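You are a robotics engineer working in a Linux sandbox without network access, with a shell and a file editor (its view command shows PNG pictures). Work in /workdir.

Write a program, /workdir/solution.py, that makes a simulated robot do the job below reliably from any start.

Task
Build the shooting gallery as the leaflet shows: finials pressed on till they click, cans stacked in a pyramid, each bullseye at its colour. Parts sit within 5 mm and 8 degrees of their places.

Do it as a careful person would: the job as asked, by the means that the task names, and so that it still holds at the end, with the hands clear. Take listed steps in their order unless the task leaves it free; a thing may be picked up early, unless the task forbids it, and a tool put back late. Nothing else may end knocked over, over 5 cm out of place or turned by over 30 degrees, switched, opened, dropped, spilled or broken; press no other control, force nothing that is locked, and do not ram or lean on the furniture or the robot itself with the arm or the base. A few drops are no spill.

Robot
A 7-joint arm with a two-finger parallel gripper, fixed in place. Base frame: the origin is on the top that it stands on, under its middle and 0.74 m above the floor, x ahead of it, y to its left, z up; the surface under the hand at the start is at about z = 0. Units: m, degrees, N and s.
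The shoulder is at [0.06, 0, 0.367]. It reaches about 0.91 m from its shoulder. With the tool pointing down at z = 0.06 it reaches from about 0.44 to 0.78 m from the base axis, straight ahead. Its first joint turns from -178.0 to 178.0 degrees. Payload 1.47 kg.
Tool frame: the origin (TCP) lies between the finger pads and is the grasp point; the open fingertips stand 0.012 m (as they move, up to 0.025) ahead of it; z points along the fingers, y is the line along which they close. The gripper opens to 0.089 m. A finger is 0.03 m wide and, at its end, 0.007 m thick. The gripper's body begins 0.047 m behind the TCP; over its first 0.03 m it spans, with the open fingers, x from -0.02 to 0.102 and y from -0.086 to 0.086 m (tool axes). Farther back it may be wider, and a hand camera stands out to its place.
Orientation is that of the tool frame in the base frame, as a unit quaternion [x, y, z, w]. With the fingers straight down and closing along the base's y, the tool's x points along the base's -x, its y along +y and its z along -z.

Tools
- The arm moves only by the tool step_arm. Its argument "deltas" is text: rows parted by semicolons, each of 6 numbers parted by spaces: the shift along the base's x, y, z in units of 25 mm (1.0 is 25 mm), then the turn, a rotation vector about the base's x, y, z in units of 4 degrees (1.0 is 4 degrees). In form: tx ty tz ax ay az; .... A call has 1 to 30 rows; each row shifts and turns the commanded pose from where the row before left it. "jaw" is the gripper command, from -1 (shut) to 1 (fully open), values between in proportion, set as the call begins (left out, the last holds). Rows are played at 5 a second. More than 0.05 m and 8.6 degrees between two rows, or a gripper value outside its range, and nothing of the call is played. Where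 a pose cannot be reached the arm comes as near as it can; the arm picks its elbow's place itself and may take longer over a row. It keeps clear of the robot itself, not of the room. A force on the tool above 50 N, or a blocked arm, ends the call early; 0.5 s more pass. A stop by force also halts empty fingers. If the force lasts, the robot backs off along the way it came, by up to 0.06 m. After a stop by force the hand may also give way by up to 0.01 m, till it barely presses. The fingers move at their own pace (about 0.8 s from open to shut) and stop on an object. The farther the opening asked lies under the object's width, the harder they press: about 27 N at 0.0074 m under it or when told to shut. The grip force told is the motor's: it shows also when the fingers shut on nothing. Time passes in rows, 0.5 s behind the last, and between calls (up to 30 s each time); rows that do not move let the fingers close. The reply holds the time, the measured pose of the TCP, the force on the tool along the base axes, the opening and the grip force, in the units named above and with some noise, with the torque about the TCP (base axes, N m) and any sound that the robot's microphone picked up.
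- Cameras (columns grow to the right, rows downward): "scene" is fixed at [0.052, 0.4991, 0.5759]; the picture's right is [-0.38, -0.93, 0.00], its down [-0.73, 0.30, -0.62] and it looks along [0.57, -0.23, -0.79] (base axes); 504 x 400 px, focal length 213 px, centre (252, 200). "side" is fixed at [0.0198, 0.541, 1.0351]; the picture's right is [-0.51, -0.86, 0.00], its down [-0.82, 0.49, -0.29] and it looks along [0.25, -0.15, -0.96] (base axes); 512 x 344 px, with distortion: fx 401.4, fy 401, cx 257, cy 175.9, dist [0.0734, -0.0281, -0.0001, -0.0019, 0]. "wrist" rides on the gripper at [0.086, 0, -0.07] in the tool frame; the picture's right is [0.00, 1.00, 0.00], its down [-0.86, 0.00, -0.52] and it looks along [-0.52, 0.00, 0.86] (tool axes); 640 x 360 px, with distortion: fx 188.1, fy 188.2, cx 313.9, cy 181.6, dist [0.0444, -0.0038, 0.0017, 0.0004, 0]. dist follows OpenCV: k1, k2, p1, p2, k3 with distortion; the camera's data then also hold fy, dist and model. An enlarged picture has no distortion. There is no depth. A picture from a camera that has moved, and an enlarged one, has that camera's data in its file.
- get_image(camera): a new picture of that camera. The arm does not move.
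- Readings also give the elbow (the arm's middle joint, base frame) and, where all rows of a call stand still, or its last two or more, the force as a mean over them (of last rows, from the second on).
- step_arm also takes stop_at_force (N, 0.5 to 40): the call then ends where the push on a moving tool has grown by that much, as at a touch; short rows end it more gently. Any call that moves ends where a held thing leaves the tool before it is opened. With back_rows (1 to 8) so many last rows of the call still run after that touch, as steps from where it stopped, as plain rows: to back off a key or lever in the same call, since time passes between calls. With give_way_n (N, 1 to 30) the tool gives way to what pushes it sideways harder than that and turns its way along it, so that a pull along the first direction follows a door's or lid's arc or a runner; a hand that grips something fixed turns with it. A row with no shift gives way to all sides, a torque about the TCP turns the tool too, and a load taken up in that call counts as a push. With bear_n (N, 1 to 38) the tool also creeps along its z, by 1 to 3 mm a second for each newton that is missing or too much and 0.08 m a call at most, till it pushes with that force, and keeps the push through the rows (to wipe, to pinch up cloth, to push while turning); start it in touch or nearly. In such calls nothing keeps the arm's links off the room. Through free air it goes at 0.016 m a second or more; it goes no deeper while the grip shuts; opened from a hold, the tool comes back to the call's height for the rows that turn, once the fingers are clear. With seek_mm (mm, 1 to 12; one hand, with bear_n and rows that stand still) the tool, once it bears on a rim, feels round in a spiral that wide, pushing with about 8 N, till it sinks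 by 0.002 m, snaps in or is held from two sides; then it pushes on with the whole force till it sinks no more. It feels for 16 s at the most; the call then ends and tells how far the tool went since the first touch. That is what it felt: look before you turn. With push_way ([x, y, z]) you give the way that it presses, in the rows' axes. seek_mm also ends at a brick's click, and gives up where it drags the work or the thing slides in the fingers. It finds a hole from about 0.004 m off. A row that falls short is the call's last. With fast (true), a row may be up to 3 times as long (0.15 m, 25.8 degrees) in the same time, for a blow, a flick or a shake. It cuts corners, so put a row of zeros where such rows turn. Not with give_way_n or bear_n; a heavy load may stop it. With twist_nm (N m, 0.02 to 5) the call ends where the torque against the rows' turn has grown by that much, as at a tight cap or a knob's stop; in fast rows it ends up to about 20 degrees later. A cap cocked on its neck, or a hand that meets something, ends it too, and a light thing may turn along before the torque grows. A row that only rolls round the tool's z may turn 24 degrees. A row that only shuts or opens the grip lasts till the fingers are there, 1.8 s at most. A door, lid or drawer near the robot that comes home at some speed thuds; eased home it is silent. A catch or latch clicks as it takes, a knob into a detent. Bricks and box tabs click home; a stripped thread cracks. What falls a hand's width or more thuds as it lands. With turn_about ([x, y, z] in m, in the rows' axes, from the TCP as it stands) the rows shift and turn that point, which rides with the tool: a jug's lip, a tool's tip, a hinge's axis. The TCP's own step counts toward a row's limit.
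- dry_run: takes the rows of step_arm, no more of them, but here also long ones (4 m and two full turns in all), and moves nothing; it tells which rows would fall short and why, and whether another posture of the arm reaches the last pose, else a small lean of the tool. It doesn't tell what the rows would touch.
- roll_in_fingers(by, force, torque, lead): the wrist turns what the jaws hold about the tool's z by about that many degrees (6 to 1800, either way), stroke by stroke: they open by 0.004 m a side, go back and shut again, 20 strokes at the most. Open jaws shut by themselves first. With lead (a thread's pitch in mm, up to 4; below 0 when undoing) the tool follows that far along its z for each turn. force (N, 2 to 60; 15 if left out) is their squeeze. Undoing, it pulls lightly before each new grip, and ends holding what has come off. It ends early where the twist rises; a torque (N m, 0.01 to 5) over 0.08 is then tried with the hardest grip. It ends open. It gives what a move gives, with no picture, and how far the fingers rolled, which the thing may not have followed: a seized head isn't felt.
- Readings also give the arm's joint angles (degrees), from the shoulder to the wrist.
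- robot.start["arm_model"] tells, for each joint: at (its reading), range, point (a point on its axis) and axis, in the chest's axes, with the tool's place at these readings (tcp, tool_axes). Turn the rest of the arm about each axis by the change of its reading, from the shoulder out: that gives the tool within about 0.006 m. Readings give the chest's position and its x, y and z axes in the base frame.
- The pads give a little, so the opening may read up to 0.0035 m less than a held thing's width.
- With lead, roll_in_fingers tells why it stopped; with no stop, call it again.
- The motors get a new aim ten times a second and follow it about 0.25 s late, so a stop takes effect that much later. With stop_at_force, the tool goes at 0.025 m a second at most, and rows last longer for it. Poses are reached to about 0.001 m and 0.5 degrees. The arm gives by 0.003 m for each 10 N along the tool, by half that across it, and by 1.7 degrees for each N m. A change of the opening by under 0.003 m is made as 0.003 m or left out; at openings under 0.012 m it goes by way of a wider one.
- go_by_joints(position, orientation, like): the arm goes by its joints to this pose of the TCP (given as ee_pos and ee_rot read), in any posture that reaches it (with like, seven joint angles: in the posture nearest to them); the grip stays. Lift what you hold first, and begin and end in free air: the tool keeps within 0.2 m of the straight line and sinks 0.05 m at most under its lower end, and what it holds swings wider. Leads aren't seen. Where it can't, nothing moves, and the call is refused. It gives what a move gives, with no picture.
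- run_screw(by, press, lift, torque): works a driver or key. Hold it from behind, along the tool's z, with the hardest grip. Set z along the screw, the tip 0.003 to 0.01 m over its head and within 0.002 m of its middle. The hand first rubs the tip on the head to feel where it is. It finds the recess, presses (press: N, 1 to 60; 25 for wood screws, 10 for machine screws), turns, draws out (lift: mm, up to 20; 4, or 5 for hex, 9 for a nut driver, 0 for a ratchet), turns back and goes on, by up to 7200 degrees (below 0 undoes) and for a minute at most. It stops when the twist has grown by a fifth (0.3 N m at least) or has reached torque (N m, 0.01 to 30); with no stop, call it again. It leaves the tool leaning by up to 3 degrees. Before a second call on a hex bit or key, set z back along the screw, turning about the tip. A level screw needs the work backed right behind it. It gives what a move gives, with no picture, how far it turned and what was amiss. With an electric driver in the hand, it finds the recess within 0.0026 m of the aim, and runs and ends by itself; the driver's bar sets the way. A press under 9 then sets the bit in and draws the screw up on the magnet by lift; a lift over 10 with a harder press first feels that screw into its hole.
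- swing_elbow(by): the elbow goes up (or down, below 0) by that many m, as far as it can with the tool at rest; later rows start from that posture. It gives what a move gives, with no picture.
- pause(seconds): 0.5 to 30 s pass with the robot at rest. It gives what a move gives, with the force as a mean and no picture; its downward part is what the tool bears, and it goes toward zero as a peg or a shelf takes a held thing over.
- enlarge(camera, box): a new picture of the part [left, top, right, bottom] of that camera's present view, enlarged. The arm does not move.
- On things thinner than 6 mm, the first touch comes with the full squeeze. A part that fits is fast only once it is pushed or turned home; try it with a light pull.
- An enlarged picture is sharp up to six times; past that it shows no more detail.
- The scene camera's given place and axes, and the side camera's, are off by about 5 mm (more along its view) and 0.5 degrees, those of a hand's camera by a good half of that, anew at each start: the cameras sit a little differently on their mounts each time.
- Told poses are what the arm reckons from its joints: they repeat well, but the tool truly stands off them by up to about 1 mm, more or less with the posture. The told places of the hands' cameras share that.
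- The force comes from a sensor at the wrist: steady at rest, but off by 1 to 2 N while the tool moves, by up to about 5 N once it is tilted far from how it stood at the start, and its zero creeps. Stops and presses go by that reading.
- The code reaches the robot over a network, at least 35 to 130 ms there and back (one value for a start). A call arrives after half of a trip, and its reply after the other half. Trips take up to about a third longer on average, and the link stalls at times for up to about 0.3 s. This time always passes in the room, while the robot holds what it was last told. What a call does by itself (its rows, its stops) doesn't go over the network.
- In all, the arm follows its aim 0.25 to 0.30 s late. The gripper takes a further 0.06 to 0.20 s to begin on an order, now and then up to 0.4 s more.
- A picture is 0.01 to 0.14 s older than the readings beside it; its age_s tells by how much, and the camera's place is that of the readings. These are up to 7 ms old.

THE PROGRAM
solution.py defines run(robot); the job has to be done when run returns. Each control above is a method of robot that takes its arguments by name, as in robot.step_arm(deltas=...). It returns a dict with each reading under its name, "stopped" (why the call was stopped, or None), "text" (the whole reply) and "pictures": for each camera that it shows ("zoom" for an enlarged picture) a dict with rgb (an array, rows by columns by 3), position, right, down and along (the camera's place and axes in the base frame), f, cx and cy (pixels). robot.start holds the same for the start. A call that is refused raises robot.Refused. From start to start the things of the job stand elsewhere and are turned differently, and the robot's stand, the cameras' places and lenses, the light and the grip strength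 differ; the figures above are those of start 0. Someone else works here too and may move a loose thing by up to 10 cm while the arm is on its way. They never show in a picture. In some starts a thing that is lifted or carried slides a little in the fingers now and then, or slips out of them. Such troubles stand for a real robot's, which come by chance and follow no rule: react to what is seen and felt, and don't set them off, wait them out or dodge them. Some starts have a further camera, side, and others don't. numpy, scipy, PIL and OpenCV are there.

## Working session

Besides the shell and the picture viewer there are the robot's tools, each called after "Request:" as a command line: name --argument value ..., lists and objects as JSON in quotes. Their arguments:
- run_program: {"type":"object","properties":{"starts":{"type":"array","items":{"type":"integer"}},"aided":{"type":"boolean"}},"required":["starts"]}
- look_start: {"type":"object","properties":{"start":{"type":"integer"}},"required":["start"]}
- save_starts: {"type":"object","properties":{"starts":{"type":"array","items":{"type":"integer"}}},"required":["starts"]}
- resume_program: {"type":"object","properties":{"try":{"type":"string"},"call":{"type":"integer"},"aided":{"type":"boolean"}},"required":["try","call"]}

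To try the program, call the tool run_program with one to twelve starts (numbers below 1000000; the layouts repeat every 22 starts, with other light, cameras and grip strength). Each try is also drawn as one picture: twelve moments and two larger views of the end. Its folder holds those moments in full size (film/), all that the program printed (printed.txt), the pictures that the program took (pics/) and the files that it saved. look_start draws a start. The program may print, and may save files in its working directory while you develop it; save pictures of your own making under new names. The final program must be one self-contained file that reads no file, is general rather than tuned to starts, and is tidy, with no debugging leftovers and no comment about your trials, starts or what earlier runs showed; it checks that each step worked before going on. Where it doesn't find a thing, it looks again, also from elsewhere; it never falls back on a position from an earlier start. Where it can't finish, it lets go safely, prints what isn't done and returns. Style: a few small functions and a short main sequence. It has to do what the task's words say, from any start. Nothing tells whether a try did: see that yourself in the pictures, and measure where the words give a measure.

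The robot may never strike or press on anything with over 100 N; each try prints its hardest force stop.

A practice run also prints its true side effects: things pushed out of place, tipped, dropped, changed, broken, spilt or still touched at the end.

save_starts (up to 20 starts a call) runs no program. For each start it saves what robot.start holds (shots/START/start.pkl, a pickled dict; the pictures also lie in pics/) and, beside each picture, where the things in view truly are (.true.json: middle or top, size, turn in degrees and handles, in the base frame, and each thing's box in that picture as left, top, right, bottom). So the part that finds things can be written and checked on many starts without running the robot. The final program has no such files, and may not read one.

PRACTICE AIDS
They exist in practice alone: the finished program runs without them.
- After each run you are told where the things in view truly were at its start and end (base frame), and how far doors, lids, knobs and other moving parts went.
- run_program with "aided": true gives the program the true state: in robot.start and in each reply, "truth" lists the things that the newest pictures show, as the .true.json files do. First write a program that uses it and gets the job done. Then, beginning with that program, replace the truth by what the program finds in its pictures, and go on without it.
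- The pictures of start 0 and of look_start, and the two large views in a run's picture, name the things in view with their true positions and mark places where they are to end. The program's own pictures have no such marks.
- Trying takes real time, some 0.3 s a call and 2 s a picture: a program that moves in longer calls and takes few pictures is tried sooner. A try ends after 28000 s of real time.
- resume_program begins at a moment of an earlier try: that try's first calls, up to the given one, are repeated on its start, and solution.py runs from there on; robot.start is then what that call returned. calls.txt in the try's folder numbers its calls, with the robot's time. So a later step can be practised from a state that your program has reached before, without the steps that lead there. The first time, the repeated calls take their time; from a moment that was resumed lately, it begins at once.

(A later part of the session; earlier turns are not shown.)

```bash
cd /workdir; cat src/d_arm.py src/e_setup.py src/g_search.py
```

```text
# ---------------------------------------------------------------- the arm

TOOL = at(z=25) @ turn(x=180)
MOUNT = at(86, 0, 95) @ turn(y=31.08) @ turn(z=-90) @ turn(x=180)
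WIDEST = 88.8
SHOULDER, NEAREST, FARTHEST = np.array([60.0, 0.0, 367.0]), 225, 720
STAND = [box(span(140), (-132, 215), (68, 100)), cylinder(85, (0, 68)), cylinder(80, (100, 480), 60),
         cylinder(40, (100, 1100), -105, 170)]


def finger_solids(opening):
    half = opening / 2
    rise = (half - 10) ** 2 / 91
    pieces = [(15.5, 0, 7.5, 0, 39), (9, 7.5, 13.5, 8, 39), (14, 4, 17, 39, 72)]
    return [box(span(x), (side * (half + inner), side * (half + outer)), (rise + low, rise + high))
            for side in (-1, 1) for x, inner, outer, low, high in pieces]


@lru_cache
def hand_cloud(opening):
    """Points on the hand, with the radius of the ball that each stands for."""
    half = opening / 2
    rise = (half - 10) ** 2 / 91
    elbow = [np.interp(opening, [6, 25, 40, 89], values) for values in ([56, 65, 70, 87], [64, 68, 72, 92])]
    joints = np.array([(half + 15, rise + 42), (half + 26, rise + 55), elbow, (52, elbow[1] + 30)])
    link = np.concatenate([np.linspace(a, b, 6) for a, b in zip(joints, joints[1:])])
    fine = [solid.skin(6) for solid in finger_solids(opening)]
    fine += [np.c_[np.full(len(link), x), side * link[:, 0], link[:, 1]] for x in (-7, 7) for side in (-1, 1)]
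    fine.append(box(span(14), span(14), span(14)).put(at(92, 0, 107) @ turn(y=36)).skin(7))
    coarse = [box((-20, 27), span(52), (72, 105)), box((-33, 37), span(52), (105, 165)),
              box((-58, -30), span(18), (105, 147)), box((35, 90), span(6), (120, 150))]
    fine, coarse = np.concatenate(fine), np.concatenate([solid.skin(13) for solid in coarse])
    wrist = np.linspace([0, 0, 190], [0, 0, 340], 6)
    return np.r_[fine, coarse, wrist], np.repeat([0, 2, 55], [len(fine), len(coarse), len(wrist)])


class Arm:
    """The robot, moved and read in the kit frame."""

    def __init__(self, robot):
        self.robot, self.reading, self.kit = robot, robot.start, np.eye(4)
        self.lens = robot.start["pictures"]["wrist"]
        self.mount = MOUNT

    @property
    def hand(self):
        tool = at(*1000 * np.asarray(self.reading["ee_pos"]))
        tool[:3, :3] = Rotation.from_quat(self.reading["ee_rot"]).as_matrix()
        return inv(self.kit) @ tool @ inv(TOOL)

    @property
    def opening(self):
        return 1000 * self.reading["opening"]

    @property
    def shoulder(self):
        return apply(inv(self.kit), SHOULDER)

    def stretch(self, hand):
        """How far the wrist is from the shoulder."""
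        return norm(apply(hand, [0, 0, 272]) - self.shoulder)

    def within_reach(self, hand, margin=0):
        """The pose, shifted toward or away from the shoulder if it is too far or too near."""
        x, y, z = apply(hand, [0, 0, 272]) - self.shoulder
        stretch = np.clip(norm([x, y, z]), NEAREST + margin, FARTHEST - margin)
        return at(*np.array([x, y]) * (np.sqrt(stretch ** 2 - z ** 2) / np.hypot(x, y) - 1)) @ hand

    def outward(self, hand):
        return heading(apply(hand, [0, 0, 272]) - self.shoulder)

    def swing(self, hand):
        """How far the camera is turned away from pointing outward. The last joint ends at 175 degrees."""
        return wrap(self.outward(hand) - heading(hand[:, 0]))

    def between(self, start, end, spacing):
        """Poses along the straight line, turning the way that the last joint allows."""
        yaws = [heading(start[:, 0]), heading(end[:, 0])]
        yaw = wrap(self.outward(end) - self.outward(start)) - self.swing(end) + self.swing(start)
        leans = [turn(z=-angle) @ at(*-pose[:3, 3]) @ pose for angle, pose in zip(yaws, (start, end))]
        lean, shift = difference(*leans), end[:3, 3] - start[:3, 3]
        count = int(np.ceil(max(norm(shift) / spacing, (abs(yaw) + norm(lean)) / min(spacing / 3, 8), 1)))
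        return [at(*start[:3, 3] + share * shift) @ turn(z=yaws[0] + share * yaw) @ motion(share * lean) @ leans[0]
                for share in np.arange(1, count + 1) / count]

    def rows(self, poses, longest=45):
        tools, rows = [self.kit @ pose @ TOOL for pose in [self.hand, *poses]], []
        for step in map(difference, tools, tools[1:]):
            count = int(max(norm(step[:3]) / longest, norm(step[3:]) / longest / 0.18)) + 1
            rows += [" ".join(f"{value:.4f}" for value in step / count / np.repeat([25, 4], 3))] * count
        return rows

    def play(self, rows, **options):
        """Returns why the robot stopped early, if it did."""
        for first in range(0, len(rows), 30):
            self.reading = self.robot.step_arm(deltas=";".join(rows[first:first + 30]), **options)
            if self.reading["stopped"]:
                return self.reading["stopped"]

    def follow(self, poses, **options):
        return self.play(self.rows([*poses, poses[-1]]), **options)

    def move(self, hand, spacing=30, **options):
        return self.follow(self.between(self.hand, hand, spacing), **options)

    def settle(self, hand, point):
        """Corrects the pose in small steps until this point of the hand frame is where it should be."""
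        for _ in range(3):
            if norm(apply(self.hand, point) - apply(hand, point)) > 0.45:
                self.follow([hand])

    def reaches(self, poses):
        """Asks the robot whether it can go through these poses."""
        steps = [pose for a, b in zip([self.hand, *poses], poses) for pose in self.between(a, b, 100)[::-5][::-1]]
        return "would fall short" not in self.robot.dry_run(deltas=";".join(self.rows(steps, 500)))

    def open_to(self, opening):
        self.play(["0 0 0 0 0 0"] * 3, jaw=float(np.clip(2 * opening / WIDEST - 1, -1, 1)))

    def wrist_view(self, picture):
        hand = self.hand
        hand[:3, :3] = (inv(self.kit) @ told_camera(picture) @ inv(MOUNT))[:3, :3]
        return View(picture, hand @ self.mount, hand, [solid.put(hand) for solid in finger_solids(self.opening + 1)])

    def look(self, points=None):
        """A picture from the hand's camera, enlarged round the points if any are given."""
        size = np.array(self.lens["rgb"].shape[1::-1])
        if points is not None:
            pixels = View(self.lens, self.hand @ self.mount).project(points).clip(0, size)
            half = size * np.clip(((np.ptp(pixels, axis=0) + 16) / size).max(), 1 / 6, 1) / 2
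            middle = np.clip((pixels.min(0) + pixels.max(0)) / 2, half, size - half)
        if points is None or half[0] > 0.4 * size[0]:
            return self.wrist_view(self.robot.get_image(camera="wrist")["pictures"]["wrist"])
        frame = [int(value) for value in np.r_[middle - half, middle + half]]
        return self.wrist_view(self.robot.enlarge(camera="wrist", box=frame)["pictures"]["zoom"])


# ---------------------------------------------------------------- finding the board and calibrating the camera

def correlate(layer, points, weights, step):
    """For each cell of a level grid, the weighted sum of the layer at these offsets."""
    cells = np.rint(points[:, :2] / step).astype(int)
    reach = np.abs(cells).max()
    kernel = np.zeros((2 * reach + 1, 2 * reach + 1), np.float32)
    np.add.at(kernel, (cells[:, 1] + reach, cells[:, 0] + reach), weights)
    return cv2.filter2D(layer.astype(np.float32), -1, kernel, borderType=cv2.BORDER_CONSTANT)


def board_guesses(view, reach, yaws):
    """Poses at which the view shows a wooden board on a blue mat, the likeliest first."""
    step = reach / 150
    grid = level_grid(span(reach), span(reach), 18, step)
    yellowness, seen = hues(view.sample(view.project(grid)))[..., 1], view.sees(grid)
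    woodiness = seen * np.tanh(5 * (yellowness - np.percentile(yellowness[seen], [1, 97]).mean()))
    points = level_grid(span(380), (-155, 175), 0, step).reshape(-1, 3)
    mat, board, block = (box(xs, ys, span(1)).distance(points) < 0 for xs, ys in (
        (span(350), (-122, 175)), (span(148), span(83)), (span(54), span(18))))
    areas = [(0.3, ~mat), (0.7, board & ~block), (-0.8, mat & ~board), (-0.2, block)]
    weights = sum(weight * area / area.sum() for weight, area in areas)
    guesses = []
    for yaw in yaws:
        score = correlate(woodiness, apply(turn(z=yaw), points), weights, step)
        x, y, _ = grid.reshape(-1, 3)[score.argmax()]
        guesses.append((score.max(), at(x, y, 11) @ turn(z=yaw)))
    return [pose for _, pose in sorted(guesses, key=lambda guess: -guess[0])]


def viewpoint(arm, x, y, height, yaw, lean=0):
    """A hand pose within reach from which the camera, at this height, looks down on the place."""
    hand = at(x, y, height) @ turn(z=yaw) @ at(height * np.tan(np.radians(13 + lean / 2))) @ turn(y=lean)
    return arm.within_reach(hand @ at(*-MOUNT[:3, 3]), 40)


def find_board(arm):
    """Sets the arm's kit frame from a fixed camera's picture, and checks it from above."""
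    for name in ("scene", "side", "wrist"):
        if name not in arm.robot.start["pictures"]:
            continue
        picture = arm.robot.get_image(camera=name)["pictures"][name]
        arm.kit = board_guesses(View(picture, told_camera(picture)), 900, range(-180, 180, 3))[0]
        arm.move(viewpoint(arm, 0, 0, 365, arm.outward(np.eye(4))), 40, jaw=1)
        arm.reading = arm.robot.swing_elbow(by=0.4)
        view = arm.look()
        guess = board_guesses(view, 450, np.r_[-6:7:2, 174:187:2])[0] @ at(z=-11)
        pose, quality = fit([view], BOARD_SHAPES, guess, [5, 5, 8, 0, 0, 2])
        print('board', name, difference(np.eye(4), guess), difference(np.eye(4), pose), quality)  # dev
        if quality > 0.6:
            arm.kit = arm.kit @ pose
            return View(view.picture, inv(pose) @ view.camera)
    raise Trouble("the base board was not found")


def sightings(view, shapes, pose):
    """Points of the shapes, the pixels at which their edges are seen, and the edges' normals."""
    pose, quality = fit([view], shapes, pose, [4, 4, 4, 0.4, 0.4, 0.6])
    print('sighting', difference(np.eye(4), pose), quality)  # dev
    found = []
    for mark in gather([view], shapes, pose, 0.8):
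        shift, distinct = nearest_edges(mark)
        found.append([a[distinct] for a in (mark.points, mark.pixels + shift[:, None] * mark.normals, mark.normals)])
    return [view, *map(np.concatenate, zip(*found))]


def pad_shapes(opening):
    """The tip edges and the far edges of the pads' inner faces, for wide open jaws."""
    def straight(points, _):
        return (np.abs(points[:, 0]) < 10) & (points[:, 2] < 14) | (points[:, 0] < -15) & (points[:, 2] > 17)
    return [Shape(corners(span(15.7), [side * (opening / 2 + 0.7)], [13.2, 36]), "dark", straight) for side in (-1, 1)]


def calibrate(arm):
    """Works out where the camera sits on the hand, and where the board lies, from three sides."""
    board, pads, shapes = [], [], pad_shapes(arm.opening)
    for swing in (-100, 0, 100):
        arm.move(viewpoint(arm, 0, -25, 245, arm.outward(np.eye(4)) - swing), 40)
        arm.open_to(WIDEST)
        board.append(sightings(arm.look(corners(span(100), (-78, 20), [18])), BOARD_SHAPES, np.eye(4)))
        picture = arm.look(apply(arm.hand, np.concatenate([shape.points for shape in shapes]))).picture
        pads.append(sightings(View(picture, arm.mount), shapes, np.eye(4)))

    def corrections(values):
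        return arm.mount @ motion(values[:6]), motion([*values[6:9], 0, 0, values[9]])

    def misses(values):
        mount, kit = corrections(values)
        cameras = [inv(kit) @ view.hand @ mount for view, *_ in board] + [mount] * len(pads)
        gaps = [((view.project(points, camera) - pixels) * normals).sum(1) / view.scale(points) / 0.2
                for (view, points, pixels, normals), camera in zip(board + pads, cameras)]
        return np.concatenate([*gaps, values[:3] / 3, values[3:6] / 0.3])

    start = least_squares(misses, np.zeros(10), loss="soft_l1").x
    result = least_squares(misses, start, loss="cauchy")
    arm.mount, kit = corrections(result.x)
    arm.kit = arm.kit @ kit
    print('calibrated', result.x, 'rms', np.median(np.abs(result.fun)) * 0.2, 'kit', difference(np.eye(4), arm.kit))  # dev


# ---------------------------------------------------------------- searching for parts

PALETTE = {"wood": (160, 0.07, 0.33), "brown": (80, 0.22, 0.48), "mat": (95, -0.17, -0.05), "black": (35, -0.05, 0),
           "white": (170, -0.05, 0.06), "orange": (80, 0.6, 0.9), "red": (85, 0.8, 0.5), "yellow": (110, 0.14, 0.8),
           "green": (65, -0.65, 0.22), "teal": (95, -0.5, -0.16), "blue": (80, -0.28, -0.6)}
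SHADES = {"wood": ["wood", "brown"], "orange": ["orange", "white"]}
CELL, STOREY = 3, 6


def white_balance(view):
    """Gains that give the board its own colour."""
    points = level_grid(span(100), (25, 70), BOARD_TOP, 5).reshape(-1, 3)
    columns, rows = np.rint(view.project(points[view.sees(points)])).astype(int).T
    return np.array([180, 170, 125]) / np.median(view.picture["rgb"][rows, columns], axis=0)


def colour_shares(view, gains):
    """For each pixel, how much it is like each colour of the palette."""
    values = tones(cv2.GaussianBlur(view.picture["rgb"], (0, 0), 0.8) * gains)
    pixels = np.concatenate([0.2 * np.log(values[..., :1] + 10), hues(values)], -1)
    palette = np.array([(0.2 * np.log(light + 10), *hue) for light, *hue in PALETTE.values()], np.float32)
    gaps = ((pixels[..., None, :] - palette) ** 2).sum(-1)
    shares = np.exp((gaps.min(-1, keepdims=True) - gaps) / 0.012)
    return shares / shares.sum(-1, keepdims=True)


class Survey:
    """Several views of the table, and the colours on which they agree at each place and height."""

    def __init__(self, views, gains):
        self.views, self.grid = views, level_grid(span(450), (-210, 330), 0, CELL)
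        self.shares = [colour_shares(view, gains) for view in views]
        self.sight = lru_cache(None)(lambda z: self.sights(self.grid + [0, 0, z]))
        self.fingers, self.blocked = [view.blockers for view in views], -1

    def block(self, solids):
        """Takes into account that these solids hide what is behind them."""
        if len(solids) != self.blocked:
            for view, fingers in zip(self.views, self.fingers):
                view.blockers = [*fingers, LEAFLET, TUB, *solids]
            self.blocked = len(solids)
            self.sight.cache_clear()

    def sights(self, points):
        """For each view, how well it sees the points, and at which pixels."""
        found = []
        for view in self.views:
            rays = view.camera[:3, 3] - points
            weight = view.sees(points) * (rays[..., 2] / norm(rays, axis=-1)) ** 3
            found.append((weight, np.rint(view.project(points).clip(0, view.size - 1)).astype(int)))
        return found

    def likeness(self, colour, sights):
        """Near 1 where all views show the colour, and about 0.1 where none does."""
        shades = [list(PALETTE).index(name) for name in SHADES.get(colour, [colour])]
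        logs = sum(weight * np.log(0.1 + 0.9 * sum(shares[pixels[..., 1], pixels[..., 0], shade] for shade in shades))
                   for shares, (weight, pixels) in zip(self.shares, sights))
        return np.exp((logs - 0.05) / (sum(weight for weight, _ in sights) + 0.02)).astype(np.float32)

    def agreement(self, kind, colour, pose):
        core = Solid(pose @ kind.solids[0].pose, kind.solids[0].half - 1.5, kind.solids[0].round)
        return min(1.0, 1.6 * self.likeness(colour, self.sights(core.skin(4))).mean())

    def guesses(self, kind, colour, poses):
        """The poses, shifted to where the part's colour fills the part and ends round it, the likeliest first."""
        layer = lru_cache(lambda z: self.likeness(colour, self.sight(z)))
        best, which = np.zeros(self.grid.shape[:2]), np.zeros(self.grid.shape[:2], int)
        for number, pose in enumerate(poses):
            skin = apply(pose, np.concatenate([solid.skin(20) for solid in kind.solids[:1]]))
            xs, ys = (np.arange(-reach, reach + 1) * CELL for reach in np.abs(skin[:, :2]).max(0) // CELL + 4)
            zs = range(int(skin[:, 2].min() + STOREY) // STOREY * STOREY - 1, int(skin[:, 2].max()) + 1, STOREY)
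            points = apply(inv(pose), corners(xs, ys, zs)).reshape(len(xs), len(ys), -1, 3)
            gap = np.min([solid.distance(points) for solid in kind.solids[:1]], axis=0).T
            inside, around = gap < -0.5, (gap > 3) & (gap < 9)
            kernels = inside / inside.sum() - around / around.sum()
            score = sum(cv2.filter2D(layer(z), -1, kernel) for z, kernel in zip(zs, kernels))
            best, which = np.maximum(best, score), np.where(score > best, number, which)
        peaks = np.argwhere((best == maximum_filter(best, 7)) & (best > 0.12))
        found = [(best[row, column], at(*self.grid[row, column]) @ poses[which[row, column]]) for row, column in peaks]
        return sorted(found, key=lambda guess: -guess[0])
```

```bash
cd /workdir; cat src/h_bench.py src/i_plan.py src/j_steps.py src/z_main.py; cat dev_tail.py build.py dv.py ed.py ov.py
```

```text
# ---------------------------------------------------------------- what is where

def ground(x, y):
    """The height of the surface under a place."""
    under = [solid for solid in (TABLE, MAT, BOARD, BLOCK) if solid.distance(np.array([x, y, solid.pose[2, 3]])) < 0]
    return max(solid.pose[2, 3] + solid.half[2] for solid in under)


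def clearance(points, solids, radii=0.0):
    """The least gap between the points, or balls round them, and the solids; 30 mm counts as plenty."""
    radii = np.broadcast_to(radii, points.shape[:-1])
    middle = points.reshape(-1, 3).mean(0)
    reach = (norm(points - middle, axis=-1) + radii).max() + 30
    return min([30, *((solid.distance(points) - radii).min() for solid in solids if solid.distance(middle) < reach)])


class Bench:
    """The arm, the room and the parts, as far as they are known."""

    def __init__(self, arm, gains):
        self.arm, self.gains, self.parts = arm, gains, []
        self.fixed = ROOM + [solid.put(inv(arm.kit)) for solid in STAND]
        self.seats = leaflet(1 if arm.shoulder[0] > 0 else -1)

    def solids(self, without=None):
        return self.fixed + [solid for part in self.parts if part is not without for solid in part.solids]

    def loose(self, kind, colour):
        seated = [seat.part for seat in self.seats]
        return [part for part in self.parts if (part.kind, part.colour) == (kind, colour) and part not in seated]

    def travel(self, end, held=(), **options):
        """Goes up, across and down, no higher than is needed to pass everything."""
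        arm = self.arm
        points, radii = hand_cloud(round(arm.opening))
        solids = self.solids(held[0] if held else None)
        if held:
            load = held[0].kind.cloud(held[1])
            points, radii = np.r_[points, load], np.r_[radii, np.zeros(len(load))]

        def gap(poses):
            return min(clearance(apply(pose, points), solids, radii) for pose in poses)

        start, routes = arm.hand, []
        for aside, rise in product((0, 55), range(0, 260, 15)):
            height = max(start[2, 3], end[2, 3]) + rise
            out = at(y=aside) @ start
            stops = [start, out, *(arm.within_reach(at(z=height - pose[2, 3]) @ pose) for pose in (out, end)), end]
            legs = [arm.between(a, b, 15) for a, b in zip(stops, stops[1:])]
            legs[2] = [arm.within_reach(pose) for pose in legs[2]]
            worst = gap(legs[2]) - 10
            worst = min(worst, gap(legs[0] + legs[1] + legs[3]) - 1) if worst > -8 else worst
            routes.append((worst, legs))
            if worst >= 0:
                break
        worst, legs = max(routes, key=lambda route: route[0])
        print('travel', aside, rise, round(worst, 1), end[:3, 3])  # dev
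        if worst < -6:
            raise Trouble("there is no free way for the hand")
        return arm.follow([pose for leg in legs for pose in [*leg[::-2][::-1], leg[-1]]], **options)

    def look(self, points, without=None):
        """One close picture of the points, or two if they stretch far."""
        arm = self.arm
        whole = View(arm.lens, arm.hand @ arm.mount)
        points = points[whole.sees(points)]
        if len(points) < 2:
            return []
        rows = whole.project(points)[:, 1]
        groups = [rows <= rows.mean(), rows > rows.mean()] if np.ptp(rows) > 170 else [rows > 0]
        views = [arm.look(points[group]) for group in groups]
        for view in views:
            view.blockers += self.solids(without)[5:]
        return views

    def survey(self):
        views = []
        for x, y in [(-270, -30), (-270, 150), (-90, 150), (-90, -30), (90, -30), (90, 150), (270, 150), (270, -30)]:
            self.travel(viewpoint(self.arm, x, y, 330, 90, -20))
            views.append(self.arm.look(corners(span(190, x), span(115, y), [0])))
        _pk.dump(([(v.picture, v.camera, v.hand) for v in views], self.arm.kit, self.arm.mount), open('survey.pkl', 'wb'))  # dev
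        return Survey(views, self.gains)

    def find(self, survey, kind, colour, count):
        """Adds up to so many parts of this sort to the known ones."""
        def free(pose):
            others = self.solids()[4:] + [box(span(205), (205, 400), span(50))]
            return np.mean(np.min([solid.distance(kind.cloud(pose)) for solid in others], axis=0) < 2) < 0.25

        def refined(score, pose):
            twist = kind.yaws.step / 2 if len(kind.yaws) > 1 else 0
            pose, quality = fit(survey.views, kind.shapes, pose, [7, 7, 1, 0, 0, twist])
            return pose, quality * survey.agreement(kind, colour, pose) * min(1, 0.3 + 1.5 * score)

        survey.block([solid for part in self.parts for solid in part.solids if solid.skin(99)[:, 2].max() > 70])
        guesses = survey.guesses(kind, colour, [turn(z=yaw) for yaw in kind.yaws])
        guesses = [(score, at(z=ground(*pose[:2, 3])) @ pose) for score, pose in guesses]
        guesses = list(islice((guess for guess in guesses if free(guess[1])), count + 4))
        if kind is POST:
            guesses = [(score, at(*pose[:3, 3]) @ turn(z=yaw)) for score, pose in guesses for yaw in kind.yaws]
        fits = sorted((refined(*guess) for guess in guesses), key=lambda result: -result[1])
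        print('find', kind.name, colour, ' '.join('%.2f(%d,%d,%d;%d)' % (q, *p[:3, 3].round(), round(heading(p[:, 0]))) for p, q in fits[:count + 2]))  # dev
        found = []
        for pose, quality in fits:
            if len(found) < count and quality > 0.3 and free(pose):
                found.append(Part(kind, colour, pose))
                self.parts.append(found[-1])
        return found

    def take_stock(self):
        survey = self.survey()
        sorts = [(seat.kind, seat.colour) for seat in self.seats]
        for kind, colour in sorted(set(sorts), key=lambda sort: (-norm(sort[0].solids[0].half), sort[1])):
            for part in self.find(survey, kind, colour, sorts.count((kind, colour))):
                self.fixed += [solid.put(part.pose) for solid in kind.holder]


# ---------------------------------------------------------------- choosing a grip

HOVER, SLACK = 35, 12


def release_opening(width):
    return max(width + 4, 13)


def pose_cost(bench, hand, opening, solids, limit):
    """What speaks against coming down to this pose of the hand; infinite if it is out of reach or blocked."""
    arm = bench.arm
    stretches = [arm.stretch(at(z=rise) @ hand) for rise in (0, 60)]
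    spare, swing = min(min(stretches) - NEAREST, FARTHEST - max(stretches)), abs(arm.swing(hand))
    cost = np.exp(-max(spare, 0) / 12) * 2 + (swing / 135) ** 6 + swing / 900
    if spare < 0 or swing > 158 or cost > limit:
        return np.inf
    points, radii = hand_cloud(round(opening))
    gap = 30
    for rise in (0, 12, 25, 45, 70):
        gap = min(gap, clearance(apply(at(z=rise) @ hand, points), solids, radii))
        if gap < 1 or cost + 6 * np.exp(-gap / 2) > limit:
            return np.inf
    return cost + 6 * np.exp(-gap / 2) if clearance(apply(hand, points), ROOM[:4], radii) > 1.5 else np.inf


def best_turn(bench, kind, pose, grip, opening, solids, limit=np.inf):
    """The cost and the hand pose for the best of the turns that leave a part at this pose looking the same."""
    best = np.inf, None
    for hand in sorted((pose @ turned @ grip for turned in kind.turns), key=lambda hand: abs(bench.arm.swing(hand))):
        cost = pose_cost(bench, hand, opening, solids, min(limit, best[0]))
        best = (cost, hand) if cost < best[0] else best
    return best


@dataclass(eq=False)
class Plan:
    cost: float
    grip: np.ndarray
    pick: np.ndarray
    roll: float


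def choose_grip(bench, part, goal, refused=()):
    """The best grip that serves both where the part is and where it goes."""
    kind, solids, best = part.kind, bench.solids(part)[4:], Plan(np.inf, None, None, 0)
    for (grip, cost), roll in sorted(product(kind.grips, kind.rolls), key=lambda c: c[0][1] + abs(c[1]) / 6):
        cost += abs(roll) / 6
        if cost >= best.cost:
            break
        width = kind.width(grip)
        rolled = at(z=abs(np.radians(roll)) * (width + SLACK) / 2) @ grip @ turn(x=roll)
        more, pick = best_turn(bench, kind, part.pose, rolled, width + SLACK, solids, best.cost - cost)
        if pick is None or any(np.abs(difference(pick, other)).max() < 8 for other in refused):
            continue
        cost += more + best_turn(bench, kind, goal, grip, release_opening(width), solids, best.cost - cost - more)[0]
        best = Plan(cost, grip, pick, roll) if cost < best.cost else best
    return best


# ---------------------------------------------------------------- the steps

def must(stop):
    if stop:
        raise Trouble(f"the arm was stopped: {stop}")


def sight(bench, part, spread):
    """Looks closely at a part and corrects its pose. Tells whether it was there."""
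    views = bench.look(part.kind.cloud(part.pose), part)
    pose, quality = fit(views, part.kind.shapes, part.pose, spread, at(*part.pose[:3, 3]))
    print('sight', part.kind.name, difference(part.pose, pose), round(quality, 2)); _shot(views, part.kind.shapes, pose)  # dev
    if quality > 0.45:
        part.pose = pose
    return quality > 0.45


def hover_height(part, hand):
    return max(HOVER, part.kind.cloud(part.pose)[:, 2].max() + 12 - hand[2, 3])


def approach(bench, part, seat):
    """Brings the open hand over the part. Returns a plan that fits what is seen from there."""
    arm, refused = bench.arm, []
    for _ in range(8):
        plan = choose_grip(bench, part, seat.pose, refused)
        if plan.pick is None:
            break
        print('plan', part.kind.name, part.colour, round(plan.cost, 1), 'grip', difference(np.eye(4), plan.grip), 'roll', plan.roll, 'pick', plan.pick[:3, 3], round(heading(plan.pick[:, 0])), round(arm.stretch(plan.pick)))  # dev
        above = at(z=hover_height(part, plan.pick)) @ plan.pick
        if not arm.reaches([above, plan.pick]):
            refused.append(plan.pick)
            continue
        arm.open_to(part.kind.width(plan.grip) + SLACK)
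        must(bench.travel(above))
        before = part.pose
        if not sight(bench, part, [4, 4, 0.5, 0, 0, 0 if part.kind in (CAN, FINIAL) else 2]):
            raise Trouble("it is no longer where it was")
        plan.pick = part.pose @ inv(before) @ plan.pick
        if np.abs(difference(before, part.pose)).max() < 3:
            return plan
    raise Trouble("there is no way to grip it")


def pick(bench, part, plan):
    """Grips the part and lifts it off. Returns its pose in the hand."""
    arm, width = bench.arm, part.kind.width(plan.grip)
    arm.move(at(z=arm.hand[2, 3] - plan.pick[2, 3] - 5) @ plan.pick)
    must(arm.move(plan.pick, 5, stop_at_force=8))
    arm.settle(plan.pick, [0, 0, 0])
    x, _, z = (inv(arm.hand) @ plan.pick)[:3, 3]
    arm.open_to(0)
    print('closed', arm.opening, (inv(arm.hand) @ plan.pick)[:3, 3], arm.reading['wrist_force'], arm.reading['torque'], arm.reading['finger_force'])  # dev
    if not -4.5 < arm.opening - width < 2.5:
        raise Trouble("the jaws did not close on it")
    must(arm.move(at(z=18) @ plan.pick, 5))
    print('lifted', arm.opening, arm.reading['wrist_force'], arm.reading['torque'])  # dev
    return at(x, 0, z) @ inv(plan.grip)


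def aim(bench, part, held, seat):
    """Measures the part in the hand, and its seat. Returns both poses."""
    arm, kind = bench.arm, part.kind
    views = bench.look(np.concatenate([kind.cloud(arm.hand @ held), *(shape.points for shape in seat.shapes)]), part)
    hand = views[0].hand
    pose, quality = fit(views, kind.shapes, hand @ held, [2.5, 0.3, 2.5, 0.3, 3, 0.3], hand @ at(z=8))
    print('in hand', difference(held, inv(hand) @ pose), round(quality, 2)); _shot(views, kind.shapes, pose)  # dev
    if quality < 0.4:
        raise Trouble("it cannot be made out in the hand")
    for view in views:
        view.blockers += [solid.put(pose) for solid in kind.solids]
    shift, quality = fit(views, seat.shapes, np.eye(4), [1.2, 1.2, 0.3, 0, 0, 0])
    print('site', shift[:3, 3], round(quality, 2)); seat.shapes and _shot(views, seat.shapes, shift, True)  # dev
    return inv(hand) @ pose, (shift if quality > 0.5 else np.eye(4)) @ seat.pose


def place(bench, part, held, seat):
    """Carries the part over its seat and lowers it until it is home."""
    arm, kind, depth = bench.arm, part.kind, seat.entry - seat.pose[2, 3]
    opening = release_opening(kind.width(inv(held)))
    _, hand = best_turn(bench, kind, seat.pose, inv(held), opening, bench.solids(part)[4:])
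    if hand is None:
        raise Trouble("the hand has no room at the seat")
    turned = inv(seat.pose) @ hand @ held
    must(bench.travel(at(z=depth + 30) @ hand, (part, held)))
    for _ in range(3):
        held, goal = aim(bench, part, held, seat)
        hand = goal @ turned @ inv(held)
        must(arm.move(at(z=depth + 4) @ hand, 10))
        arm.settle(at(z=depth + 4) @ hand, held[:3, 3])
        print('lined up', difference(at(z=depth + 4) @ hand @ held, arm.hand @ held))  # dev
        arm.move(at(z=-2 - kind.push * 0.35) @ hand, 3 if depth < 30 else 5, stop_at_force=kind.push)
        print('lowered', difference(hand @ held, arm.hand @ held), arm.reading['wrist_force'], arm.reading['torque'], arm.opening)  # dev
        if (arm.hand @ held)[2, 3] < goal[2, 3] + 2.5:
            break
        must(arm.move(at(z=depth + 30) @ hand, 10))
    else:
        raise Trouble("it does not go in")
    arm.open_to(opening)
    part.pose = goal @ turned
    print('released', difference(hand, arm.hand), arm.reading['wrist_force'])  # dev
    must(arm.move(at(z=hover_height(part, hand)) @ hand, 10))


def build(bench, seat):
    part = min(bench.loose(seat.kind, seat.colour), key=lambda part: norm(part.pose[:3, 3] - seat.pose[:3, 3]))
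    plan = approach(bench, part, seat)
    held = pick(bench, part, plan)
    place(bench, part, held, seat)
    sight(bench, part, [2, 2, 2, 1, 1, 0 if part.kind in (CAN, FINIAL) else 1])
    print('RESULT', part.kind.name, part.pose[:3, 3] - seat.pose[:3, 3], round(tilt(part.pose), 1))  # dev
    seat.part = part


def run(robot):
    arm = Arm(robot)
    gains = white_balance(find_board(arm))
    calibrate(arm)
    bench = Bench(arm, gains)
    bench.take_stock()
    for seat in bench.seats:
        build(bench, seat)


# ---------------------------------------------------------------- dev wrapper
import pickle as _pk, builtins as _b, traceback as _tb, time as _time
np.set_printoptions(precision=2, suppress=True, linewidth=170)
_run = run
_log = []
_file = None
def print(*a, **k):
    if _file: _b.print(f'[{len(_log)}]', *a, file=_file, flush=True)
    else: _b.print(f'[{len(_log)}]', *a)
_shots = {}
def _shot(views, shapes, pose, again=False):
    for i, v in enumerate(views):
        name = 'o%03d.jpg' % (len(_log) - len(views) + 1 + i)
        im = _shots[name] if again else v.picture['rgb'].copy()
        for m in gather([v], shapes, pose, 0.8):
            s, ok = nearest_edges(m)
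            for u, a, o in zip(m.pixels, s, ok): cv2.circle(im, tuple(np.rint(u).astype(int).tolist()), 1, (0, 255, 0) if o and abs(a) < 2.5 * np.hypot(.12 * m.scale, .5) else (255, 0, 255), -1)
        _shots[name] = im; cv2.imwrite(name, im[..., ::-1])
def _strip(r):
    r = dict(r)
    if r.get('pictures'): r['pictures'] = {c: {k: v for k, v in p.items() if k != 'rgb'} for c, p in r['pictures'].items()}
    return r
class _Rec:
    def __init__(s, robot): s.r, s.start, s.Refused = robot, robot.start, robot.Refused
    def __getattr__(s, name):
        def call(**k):
            try: r = getattr(s.r, name)(**k)
            except s.Refused as e:
                _log.append((name, k, {'refused': str(e)})); print('REFUSED', name, e); raise
            _log.append((name, k, _strip(r)))
            odd = {a: b for a, b in r.items() if a not in ('text', 'pictures', 'truth', 'elbow', 'chest position', 'chest axes', 'ee_rot', 'ee_pos', 't', 'wrist_force', 'mean force', 'torque', 'opening', 'finger_force', 'joint angles', 'every row is in reach', "joints allow a turn about the tool's z of") and b is not None}
            if odd: print('  !', name, odd)
            return r
        return call
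def run(robot):
    global _file
    _file = open('log.txt', 'w'); t = _time.time()
    try: _run(_Rec(robot))
    except Exception: print(_tb.format_exc()); _b.print(_tb.format_exc()[-600:])
    finally:
        _pk.dump((robot.start, _log), open('calls.pkl', 'wb'))
        _b.print('calls', len(_log), 'pictures', sum(bool(r.get('pictures')) for _, _, r in _log), 'real s', round(_time.time() - t))
import sys,glob
def source(main='src/z_main.py',dev=True):
    s=''.join(open(f).read() for f in sorted(glob.glob('src/[a-y]_*.py')))+open(main).read()
    if dev: return s+open('dev_tail.py').read()
    return ''.join(l for l in s.splitlines(True) if not l.rstrip().endswith('# dev'))
if __name__=='__main__':
    a=sys.argv[1:]
    s=source(dev=False) if a==['final'] else source(*a)
    compile(s,'solution.py','exec'); open('solution.py','w').write(s); print(len(s.splitlines()),'lines')
import build,pickle,glob,time,sys,json
exec(build.source("x/empty.py",dev=True).split("# ---------------------------------------------------------------- dev wrapper")[0])
from pk import mont
np.set_printoptions(precision=2,suppress=True,linewidth=170)
def survey_of(d):
    V,k,m=pickle.load(open(d+'/survey.pkl','rb'))
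    return [View(p,c,h,[s.put(h) for s in finger_solids(89)]) for p,c,h in V],k,m
def draw(v,shapes,pose,im=None):
    im=v.picture['rgb'].copy() if im is None else im
    for m in gather([v],shapes,pose,0.8):
        s,ok=nearest_edges(m)
        for u,a,o in zip(m.pixels,s,ok): cv2.circle(im,tuple(np.rint(u).astype(int).tolist()),1,(0,255,0) if o and abs(a)<2.5*np.hypot(.12*m.scale,.5) else (255,0,255),-1)
    return im
SV=sorted(glob.glob('runs/00[78]*'))
import os
def load(d):
    start,log=pickle.load(open(d+'/calls.pkl','rb'))
    files=[f for f in sorted(glob.glob(d+'/pics/*.png')) if not os.path.basename(f).startswith('000_')]
    return start,log,files
class Refused(Exception): pass
class Replay:
    Refused=Refused
    def __init__(s,d): s.start,s.log,s.files=load(d); s.i=0; s.k=0
    def __getattr__(s,name):
        def call(**k):
            n,kw,r=s.log[s.i]; s.i+=1
            assert n==name,(s.i,n,name)
            if r.get('pictures'):
                r=dict(r,pictures={c:dict(p) for c,p in r['pictures'].items()})
                for c,p in r['pictures'].items(): p['rgb']=np.ascontiguousarray(cv2.imread(s.files[s.k])[...,::-1]); s.k+=1
            return r
        return call
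def sub(f,*pairs):
    s=open('src/'+f).read()
    for a,b in zip(pairs[::2],pairs[1::2]):
        assert s.count(a)==1,(f,s.count(a),a)
        s=s.replace(a,b)
    open('src/'+f,'w').write(s)
def cut(f,a,b,new):
    s=open('src/'+f).read(); i=s.index(a); j=s.index(b,i+1) if b else len(s)
    open('src/'+f,'w').write(s[:i]+new+s[j:])
import sys,glob,cv2; from pk import mont
d=sorted(glob.glob('runs/'+sys.argv[1]))[-1]; lo,hi=int(sys.argv[2]),int(sys.argv[3]); k=float(sys.argv[4]) if len(sys.argv)>4 else 1
fs=[f for f in sorted(glob.glob(d+'/o*.jpg')) if lo<=int(f[-7:-4])<=hi]
mont([cv2.resize(cv2.imread(f)[...,::-1],None,fx=k,fy=k,interpolation=cv2.INTER_AREA) for f in fs],'v/a.png',int(3/k+.01),[f[-7:-4] for f in fs]); print(len(fs))
```

```bash
cd /workdir; cat runs/010_start2/log.txt | cut -c1-200 | tail -n +201 | grep -v enlarge
```

```text
[213] lifted 24.8 [-0.4, 0.2, -1.1] [-0.01, -0.05, -0.02]
[213] travel 0 105 1.5 [25.7  -7.72 72.25]
[216] in hand [ 0.06  0.02 -0.19  0.03  0.15  0.  ] 0.84
[216] site [0. 0. 0.] 0.0
[217] lined up [-0.05  0.01 -0.12 -0.1   0.09  0.27]
[218]   ! step_arm {'stopped': "stopped in row 3: the force on the tool changed by as much as was asked; the commanded pose now lies on the row's line, as far along as the tool got", 'stopped in row 3
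[218] lowered [ 0.05 -0.39  0.68 -0.1   0.09  0.27] [-0.3, 0.3, 0.2] [-0.05, -0.02, 0.01] 24.8
[219] released [ 0.03 -0.45  0.59 -0.18  0.07 -0.25] [-0.3, 0.7, -0.2]
[221] sight can [-0.14 -0.32  0.81 -0.    0.21  0.  ] 0.72
[221] RESULT can [-0.14 -0.32  0.81] 0.2
[221] plan can orange 2.5 grip [ 6.    0.   11.25  0.   30.    0.  ] roll 0 pick [206.16  -5.44  10.77] 60 418
[223] travel 0 60 1.2 [206.16  -5.44  45.77]
[226] sight can [ 0.58  0.71  0.87  0.    0.   -0.  ] 0.97
[232] closed 24.8 [ 0.32 -0.44  0.19] [-0.2, 0.1, 0.2] [0.01, -0.04, -0.03] 27.8
[233] lifted 24.8 [-0.4, 0.4, -0.6] [-0.02, -0.06, -0.05]
[233] travel 0 75 2.4 [-4.8  -4.77 77.14]
[236] in hand [ 0.03  0.11 -0.29  0.24  0.07  0.13] 0.98
[236] site [0. 0. 0.] 0.0
[238] lined up [ 0.04  0.35 -0.2   0.06  0.1   0.04]
[239]   ! step_arm {'stopped': "stopped in row 4: the force on the tool changed by as much as was asked; the commanded pose now lies on the row's line, as far along as the tool got", 'stopped in row 4
[239] lowered [-0.38  0.46  0.19  0.03  0.1   0.14] [-0.1, 0.0, 0.2] [0.0, -0.02, 0.0] 24.8
[240] released [-0.24  0.43  0.2   0.06  0.1   0.04] [0.1, -0.2, -0.3]
[242] sight can [-0.39  0.39  0.6   0.07  0.06 -0.  ] 0.83
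[242] RESULT can [-0.39  0.39  0.6 ] 0.1
[242] plan can orange 2.4 grip [ 6.    0.   11.25  0.   30.    0.  ] roll 0 pick [204.23 -74.8   10.76] 80 365
[244] travel 0 60 1.3 [204.23 -74.8   45.76]
[247] sight can [-0.09  0.77  0.76  0.    0.    0.  ] 0.95
[253] closed 24.8 [0.38 0.07 0.28] [0.0, 0.1, -0.6] [0.03, 0.0, -0.01] 28.0
[254] lifted 24.8 [0.2, 0.0, -0.6] [0.02, 0.03, 0.01]
[254] travel 0 75 2.5 [-33.79  -4.77  77.2 ]
[257] in hand [ 0.09 -0.01 -0.07 -0.09 -0.08 -0.05] 0.98
[257] site [0. 0. 0.] 0.0
[259] lined up [ 0.16 -0.14 -0.01 -0.19 -0.2   0.21]
[260]   ! step_arm {'stopped': "stopped in row 4: the force on the tool changed by as much as was asked; the commanded pose now lies on the row's line, as far along as the tool got", 'stopped in row 4
[260] lowered [ 0.11 -0.15  0.35 -0.04 -0.31  0.26] [-0.1, 0.4, 0.1] [-0.05, 0.0, 0.01] 24.8
[261] released [-0.04 -0.16  0.32 -0.04 -0.31  0.26] [-0.3, 0.1, -0.4]
[263] sight can [ 0.32 -0.14  0.67  0.06  0.11  0.  ] 0.81
[263] RESULT can [ 0.32 -0.14  0.67] 0.1
[263] plan can orange 1.1 grip [ -6.     0.     6.19   0.   -10.     0.  ] roll 0 pick [265.16  24.47   5.93] 100 282
[265] travel 0 90 1.1 [265.16  24.47  40.93]
[267] sight can [0.25 0.5  1.48 0.   0.   0.  ] 0.7
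[271] closed 25.2 [ 0.13  0.15 -0.01] [0.1, 0.4, -0.3] [-0.08, 0.01, -0.01] 27.7
[272] lifted 25.2 [-0.1, 0.0, -0.5] [-0.02, -0.02, 0.0]
[272] travel 0 0 3.5 [ 14.5   -8.11 100.18]
[274] in hand [-0.71  0.01 -1.13 -0.12 -0.17  0.03] 0.71
[274] site [0. 0. 0.] 0.0
[278] lined up [-0.7  -0.29 -0.47 -0.02  0.29 -0.1 ]
[279]   ! step_arm {'stopped': "stopped in row 4: the force on the tool changed by as much as was asked; the commanded pose now lies on the row's line, as far along as the tool got", 'stopped in row 4
[279] lowered [ 0.08  0.11 -0.4  -0.18 -0.2  -0.14] [-0.6, 0.0, 0.9] [-0.09, -0.03, -0.01] 25.2
[280] released [ 0.11 -0.23 -0.57 -0.1  -0.12 -0.14] [-0.2, 0.3, -0.3]
[282] sight can [-0.25  0.87  1.58  0.2   0.13 -0.  ] 0.61
[282] RESULT can [-0.25  0.87  1.58] 0.2
[282] plan can orange 2.4 grip [ 6.    0.   11.25  0.   30.    0.  ] roll 0 pick [270.17  -4.72  10.87] 80 436
[284] travel 0 15 11.7 [270.17  -4.72  45.87]
[286] sight can [ 0.46  0.68  0.63  0.    0.   -0.  ] 0.95
[291] closed 24.8 [ 0.24 -0.28 -0.19] [-0.4, 0.1, -0.3] [0.01, -0.06, -0.04] 27.9
[292] lifted 24.8 [-0.5, 0.1, -0.7] [0.03, -0.07, -0.05]
[292] travel 0 45 2.9 [-19.6   -4.94 105.53]
[295] in hand [ 0.02  0.12 -0.04  0.27 -0.12  0.15] 0.98
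[295] site [0. 0. 0.] 0.0
[296] lined up [ 0.15 -0.05 -0.19 -0.33  0.18  0.19]
[297]   ! step_arm {'stopped': "stopped in row 4: the force on the tool changed by as much as was asked; the commanded pose now lies on the row's line, as far along as the tool got", 'stopped in row 4
[297] lowered [-0.9  -0.49  0.45  0.11 -0.08  0.18] [0.2, 0.2, 0.0] [-0.04, 0.02, 0.01] 24.8
[298] released [-0.8  -0.53  0.44  0.11 -0.08  0.18] [-0.4, -0.3, -0.4]
[300] sight can [-0.68 -0.63  0.39  0.07  0.08  0.  ] 0.88
[300] RESULT can [-0.68 -0.63  0.39] 0.1
[300] plan can orange 1.1 grip [ 6.    0.    7.51  0.   15.    0.  ] roll 0 pick [270.35 -74.86   6.97] 80 300
[302] travel 0 15 4.9 [270.35 -74.86  41.97]
[305] sight can [ 0.17  0.71  0.91  0.    0.   -0.  ] 0.92
[311] closed 24.8 [-0.44  0.67  0.08] [-0.2, 0.1, -0.3] [0.01, -0.04, -0.02] 27.7
[312] lifted 24.8 [0.0, 0.1, -0.5] [0.0, 0.0, -0.01]
[312] travel 0 0 4.1 [ -1.11   4.3  129.32]
[314] in hand [ 0.16  0.02 -0.09 -0.11 -0.28 -0.04] 0.89
[314] site [0. 0. 0.] 0.0
[316] lined up [ 0.28 -0.05  0.31 -0.22  0.07  0.05]
[317]   ! step_arm {'stopped': "stopped in row 4: the force on the tool changed by as much as was asked; the commanded pose now lies on the row's line, as far along as the tool got", 'stopped in row 4
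[317] lowered [-0.07  0.3   0.13 -0.32  0.14 -0.03] [-0.4, 0.1, 0.2] [-0.03, -0.06, -0.02] 24.8
[318] released [-0.05  0.34  0.1  -0.32  0.14 -0.03] [-0.4, 0.4, -0.3]
[320] sight can [ 0.05 -0.03  0.16 -0.14 -0.11 -0.  ] 0.91
[320] RESULT can [ 0.05 -0.03  0.16] 0.2
[320] plan bullseye yellow 0.1 grip [ 0.  0. 42.  0.  0.  0.] roll 0 pick [-275.06  -65.23   42.34] 179 558
[322] travel 0 0 2.4 [-275.06  -65.23   77.34]
[324] sight bullseye [ 0.32  0.56  0.2  -0.   -0.    1.82] 0.85
[330] closed 6.0 [0.31 0.24 0.74] [0.0, -0.1, -0.5] [0.02, 0.01, 0.0] 27.4
[331] lifted 6.0 [-0.3, -0.1, -0.5] [0.02, -0.05, -0.01]
[331] travel 0 30 5.2 [-89.69 -52.    89.36]
[333] in hand [-0.85  0.21 -0.56  0.07  0.92  0.06] 0.75
[333] site [0.15 0.15 0.09] 0.84
[337] lined up [0.41 0.52 0.3  0.28 0.34 0.23]
[338]   ! step_arm {'stopped': "stopped in row 9: the force on the tool changed by as much as was asked; the commanded pose now lies on the row's line, as far along as the tool got", 'stopped in row 9
[338] lowered [ 0.48  0.28 -1.11 -0.18 -0.24  0.35] [-0.7, -0.4, 0.0] [0.05, 0.04, -0.01] 6.0
[339] released [ 0.4   0.37 -1.11 -0.3  -0.24  0.23] [-0.2, 0.0, -0.4]
[341] sight bullseye [-3.13 -0.05  2.59 -0.22 -0.61  0.07] 0.81
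[341] RESULT bullseye [-2.98  0.09  2.68] 0.6
[341] plan bullseye red 0.4 grip [ 0.    0.   44.69  0.   10.    0.  ] roll 0 pick [-203.17   35.09   45.04] 180 585
[343] travel 0 30 6.8 [-203.17   35.09   80.04]
[345] sight bullseye [ 0.15  0.27  0.06 -0.    0.    0.36] 0.94
[351] closed 6.0 [ 0.11 -0.55 -0.15] [-0.4, 0.2, -0.1] [-0.02, -0.07, 0.0] 27.0
[352] lifted 6.0 [-0.5, 0.2, -0.8] [-0.02, -0.06, -0.01]
[352] travel 0 15 0.7 [-29.92 -52.    93.06]
[354] in hand [-1.39 -0.06 -0.6  -0.03  1.18  0.09] 0.7
[354] site [0.02 0.19 0.05] 0.91
[356] lined up [-0.04  0.12  0.03  0.13 -0.24 -0.07]
[357]   ! step_arm {'stopped': "stopped in row 9: the force on the tool changed by as much as was asked; the commanded pose now lies on the row's line, as far along as the tool got", 'stopped in row 9
[357] lowered [ 0.62  0.26 -1.18 -0.32 -0.12 -0.11] [-0.8, 0.1, 0.2] [0.0, 0.05, -0.01] 6.0
[358] released [ 0.52  0.56 -1.28 -0.21 -0.12 -0.1 ] [-0.2, 0.3, -0.6]
[360] sight bullseye [-1.72  0.07  1.91 -0.24 -0.32 -0.23] 0.88
[360] RESULT bullseye [-1.7   0.26  1.96] 0.4
[360] plan bullseye blue 0.7 grip [  0.    0.   47.3   0.  -20.    0. ] roll 0 pick [-275.12   35.23   48.14] 180 530
[362] travel 0 30 7.6 [-275.12   35.23   83.14]
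[364] sight bullseye [ 0.12 -0.01  0.11  0.   -0.    0.15] 0.99
[370] closed 6.0 [-0.46  0.05  0.3 ] [-0.2, -0.4, -0.3] [0.06, -0.04, 0.02] 27.5
[371] lifted 6.0 [-0.2, 0.1, -0.5] [-0.01, -0.06, -0.01]
[371] travel 0 30 3.0 [ 29.46 -52.    95.28]
[373] in hand [-0.38  0.13 -0.21  0.16  0.01  0.12] 0.6
[373] site [ 0.19 -0.1   0.09] 1.0
[377] lined up [ 0.26  0.46 -0.5  -0.24 -0.08  0.01]
[378]   ! step_arm {'stopped': "stopped in row 9: the force on the tool changed by as much as was asked; the commanded pose now lies on the row's line, as far along as the tool got", 'stopped in row 9
[378] lowered [-0.11  1.03 -0.87  0.48  0.14  0.11] [-1.2, 0.3, 2.1] [0.16, -0.02, 0.04] 6.0
[379] released [-0.1   0.53 -0.87  0.48  0.14  0.11] [-0.3, -0.3, -0.5]
[381] sight bullseye [-1.22  0.66  2.14  0.07 -0.23  0.12] 0.83
[381] RESULT bullseye [-1.03  0.57  2.23] 0.2
[381] plan bullseye green 0.1 grip [ 0.  0. 42.  0.  0.  0.] roll 0 pick [-203.    -65.21   41.83] 180 493
[383] travel 0 0 3.3 [-203.    -65.21   76.83]
[385] sight bullseye [-0.05  0.22  0.26 -0.   -0.    0.23] 0.97
[388] closed 6.0 [0.22 0.04 0.29] [-0.1, -0.4, -0.8] [0.07, -0.02, 0.0] 27.6
[389] lifted 6.0 [0.0, -0.1, -0.4] [0.03, 0.0, 0.0]
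[389] travel 0 45 5.5 [ 90.22 -52.    89.71]
[391] in hand [-1.31  0.15 -0.13  0.13  1.3   0.08] 0.75
[391] site [0.22 0.04 0.07] 0.88
[395] lined up [ 0.71  0.39  0.58 -0.13 -0.15  0.13]
[396]   ! step_arm {'stopped': "stopped in row 9: the force on the tool changed by as much as was asked; the commanded pose now lies on the row's line, as far along as the tool got", 'stopped in row 9
[396] lowered [ 0.28 -0.38 -1.22 -0.02 -0.04 -0.1 ] [-0.3, 0.2, 0.2] [-0.01, 0.05, 0.0] 6.0
[397] released [ 0.25 -0.37 -1.22 -0.02 -0.04 -0.1 ] [0.0, 0.0, -0.4]
[399] sight bullseye [-1.46 -0.06  1.63  0.22 -0.25  0.04] 0.81
[399] RESULT bullseye [-1.24 -0.02  1.69] 0.3
```

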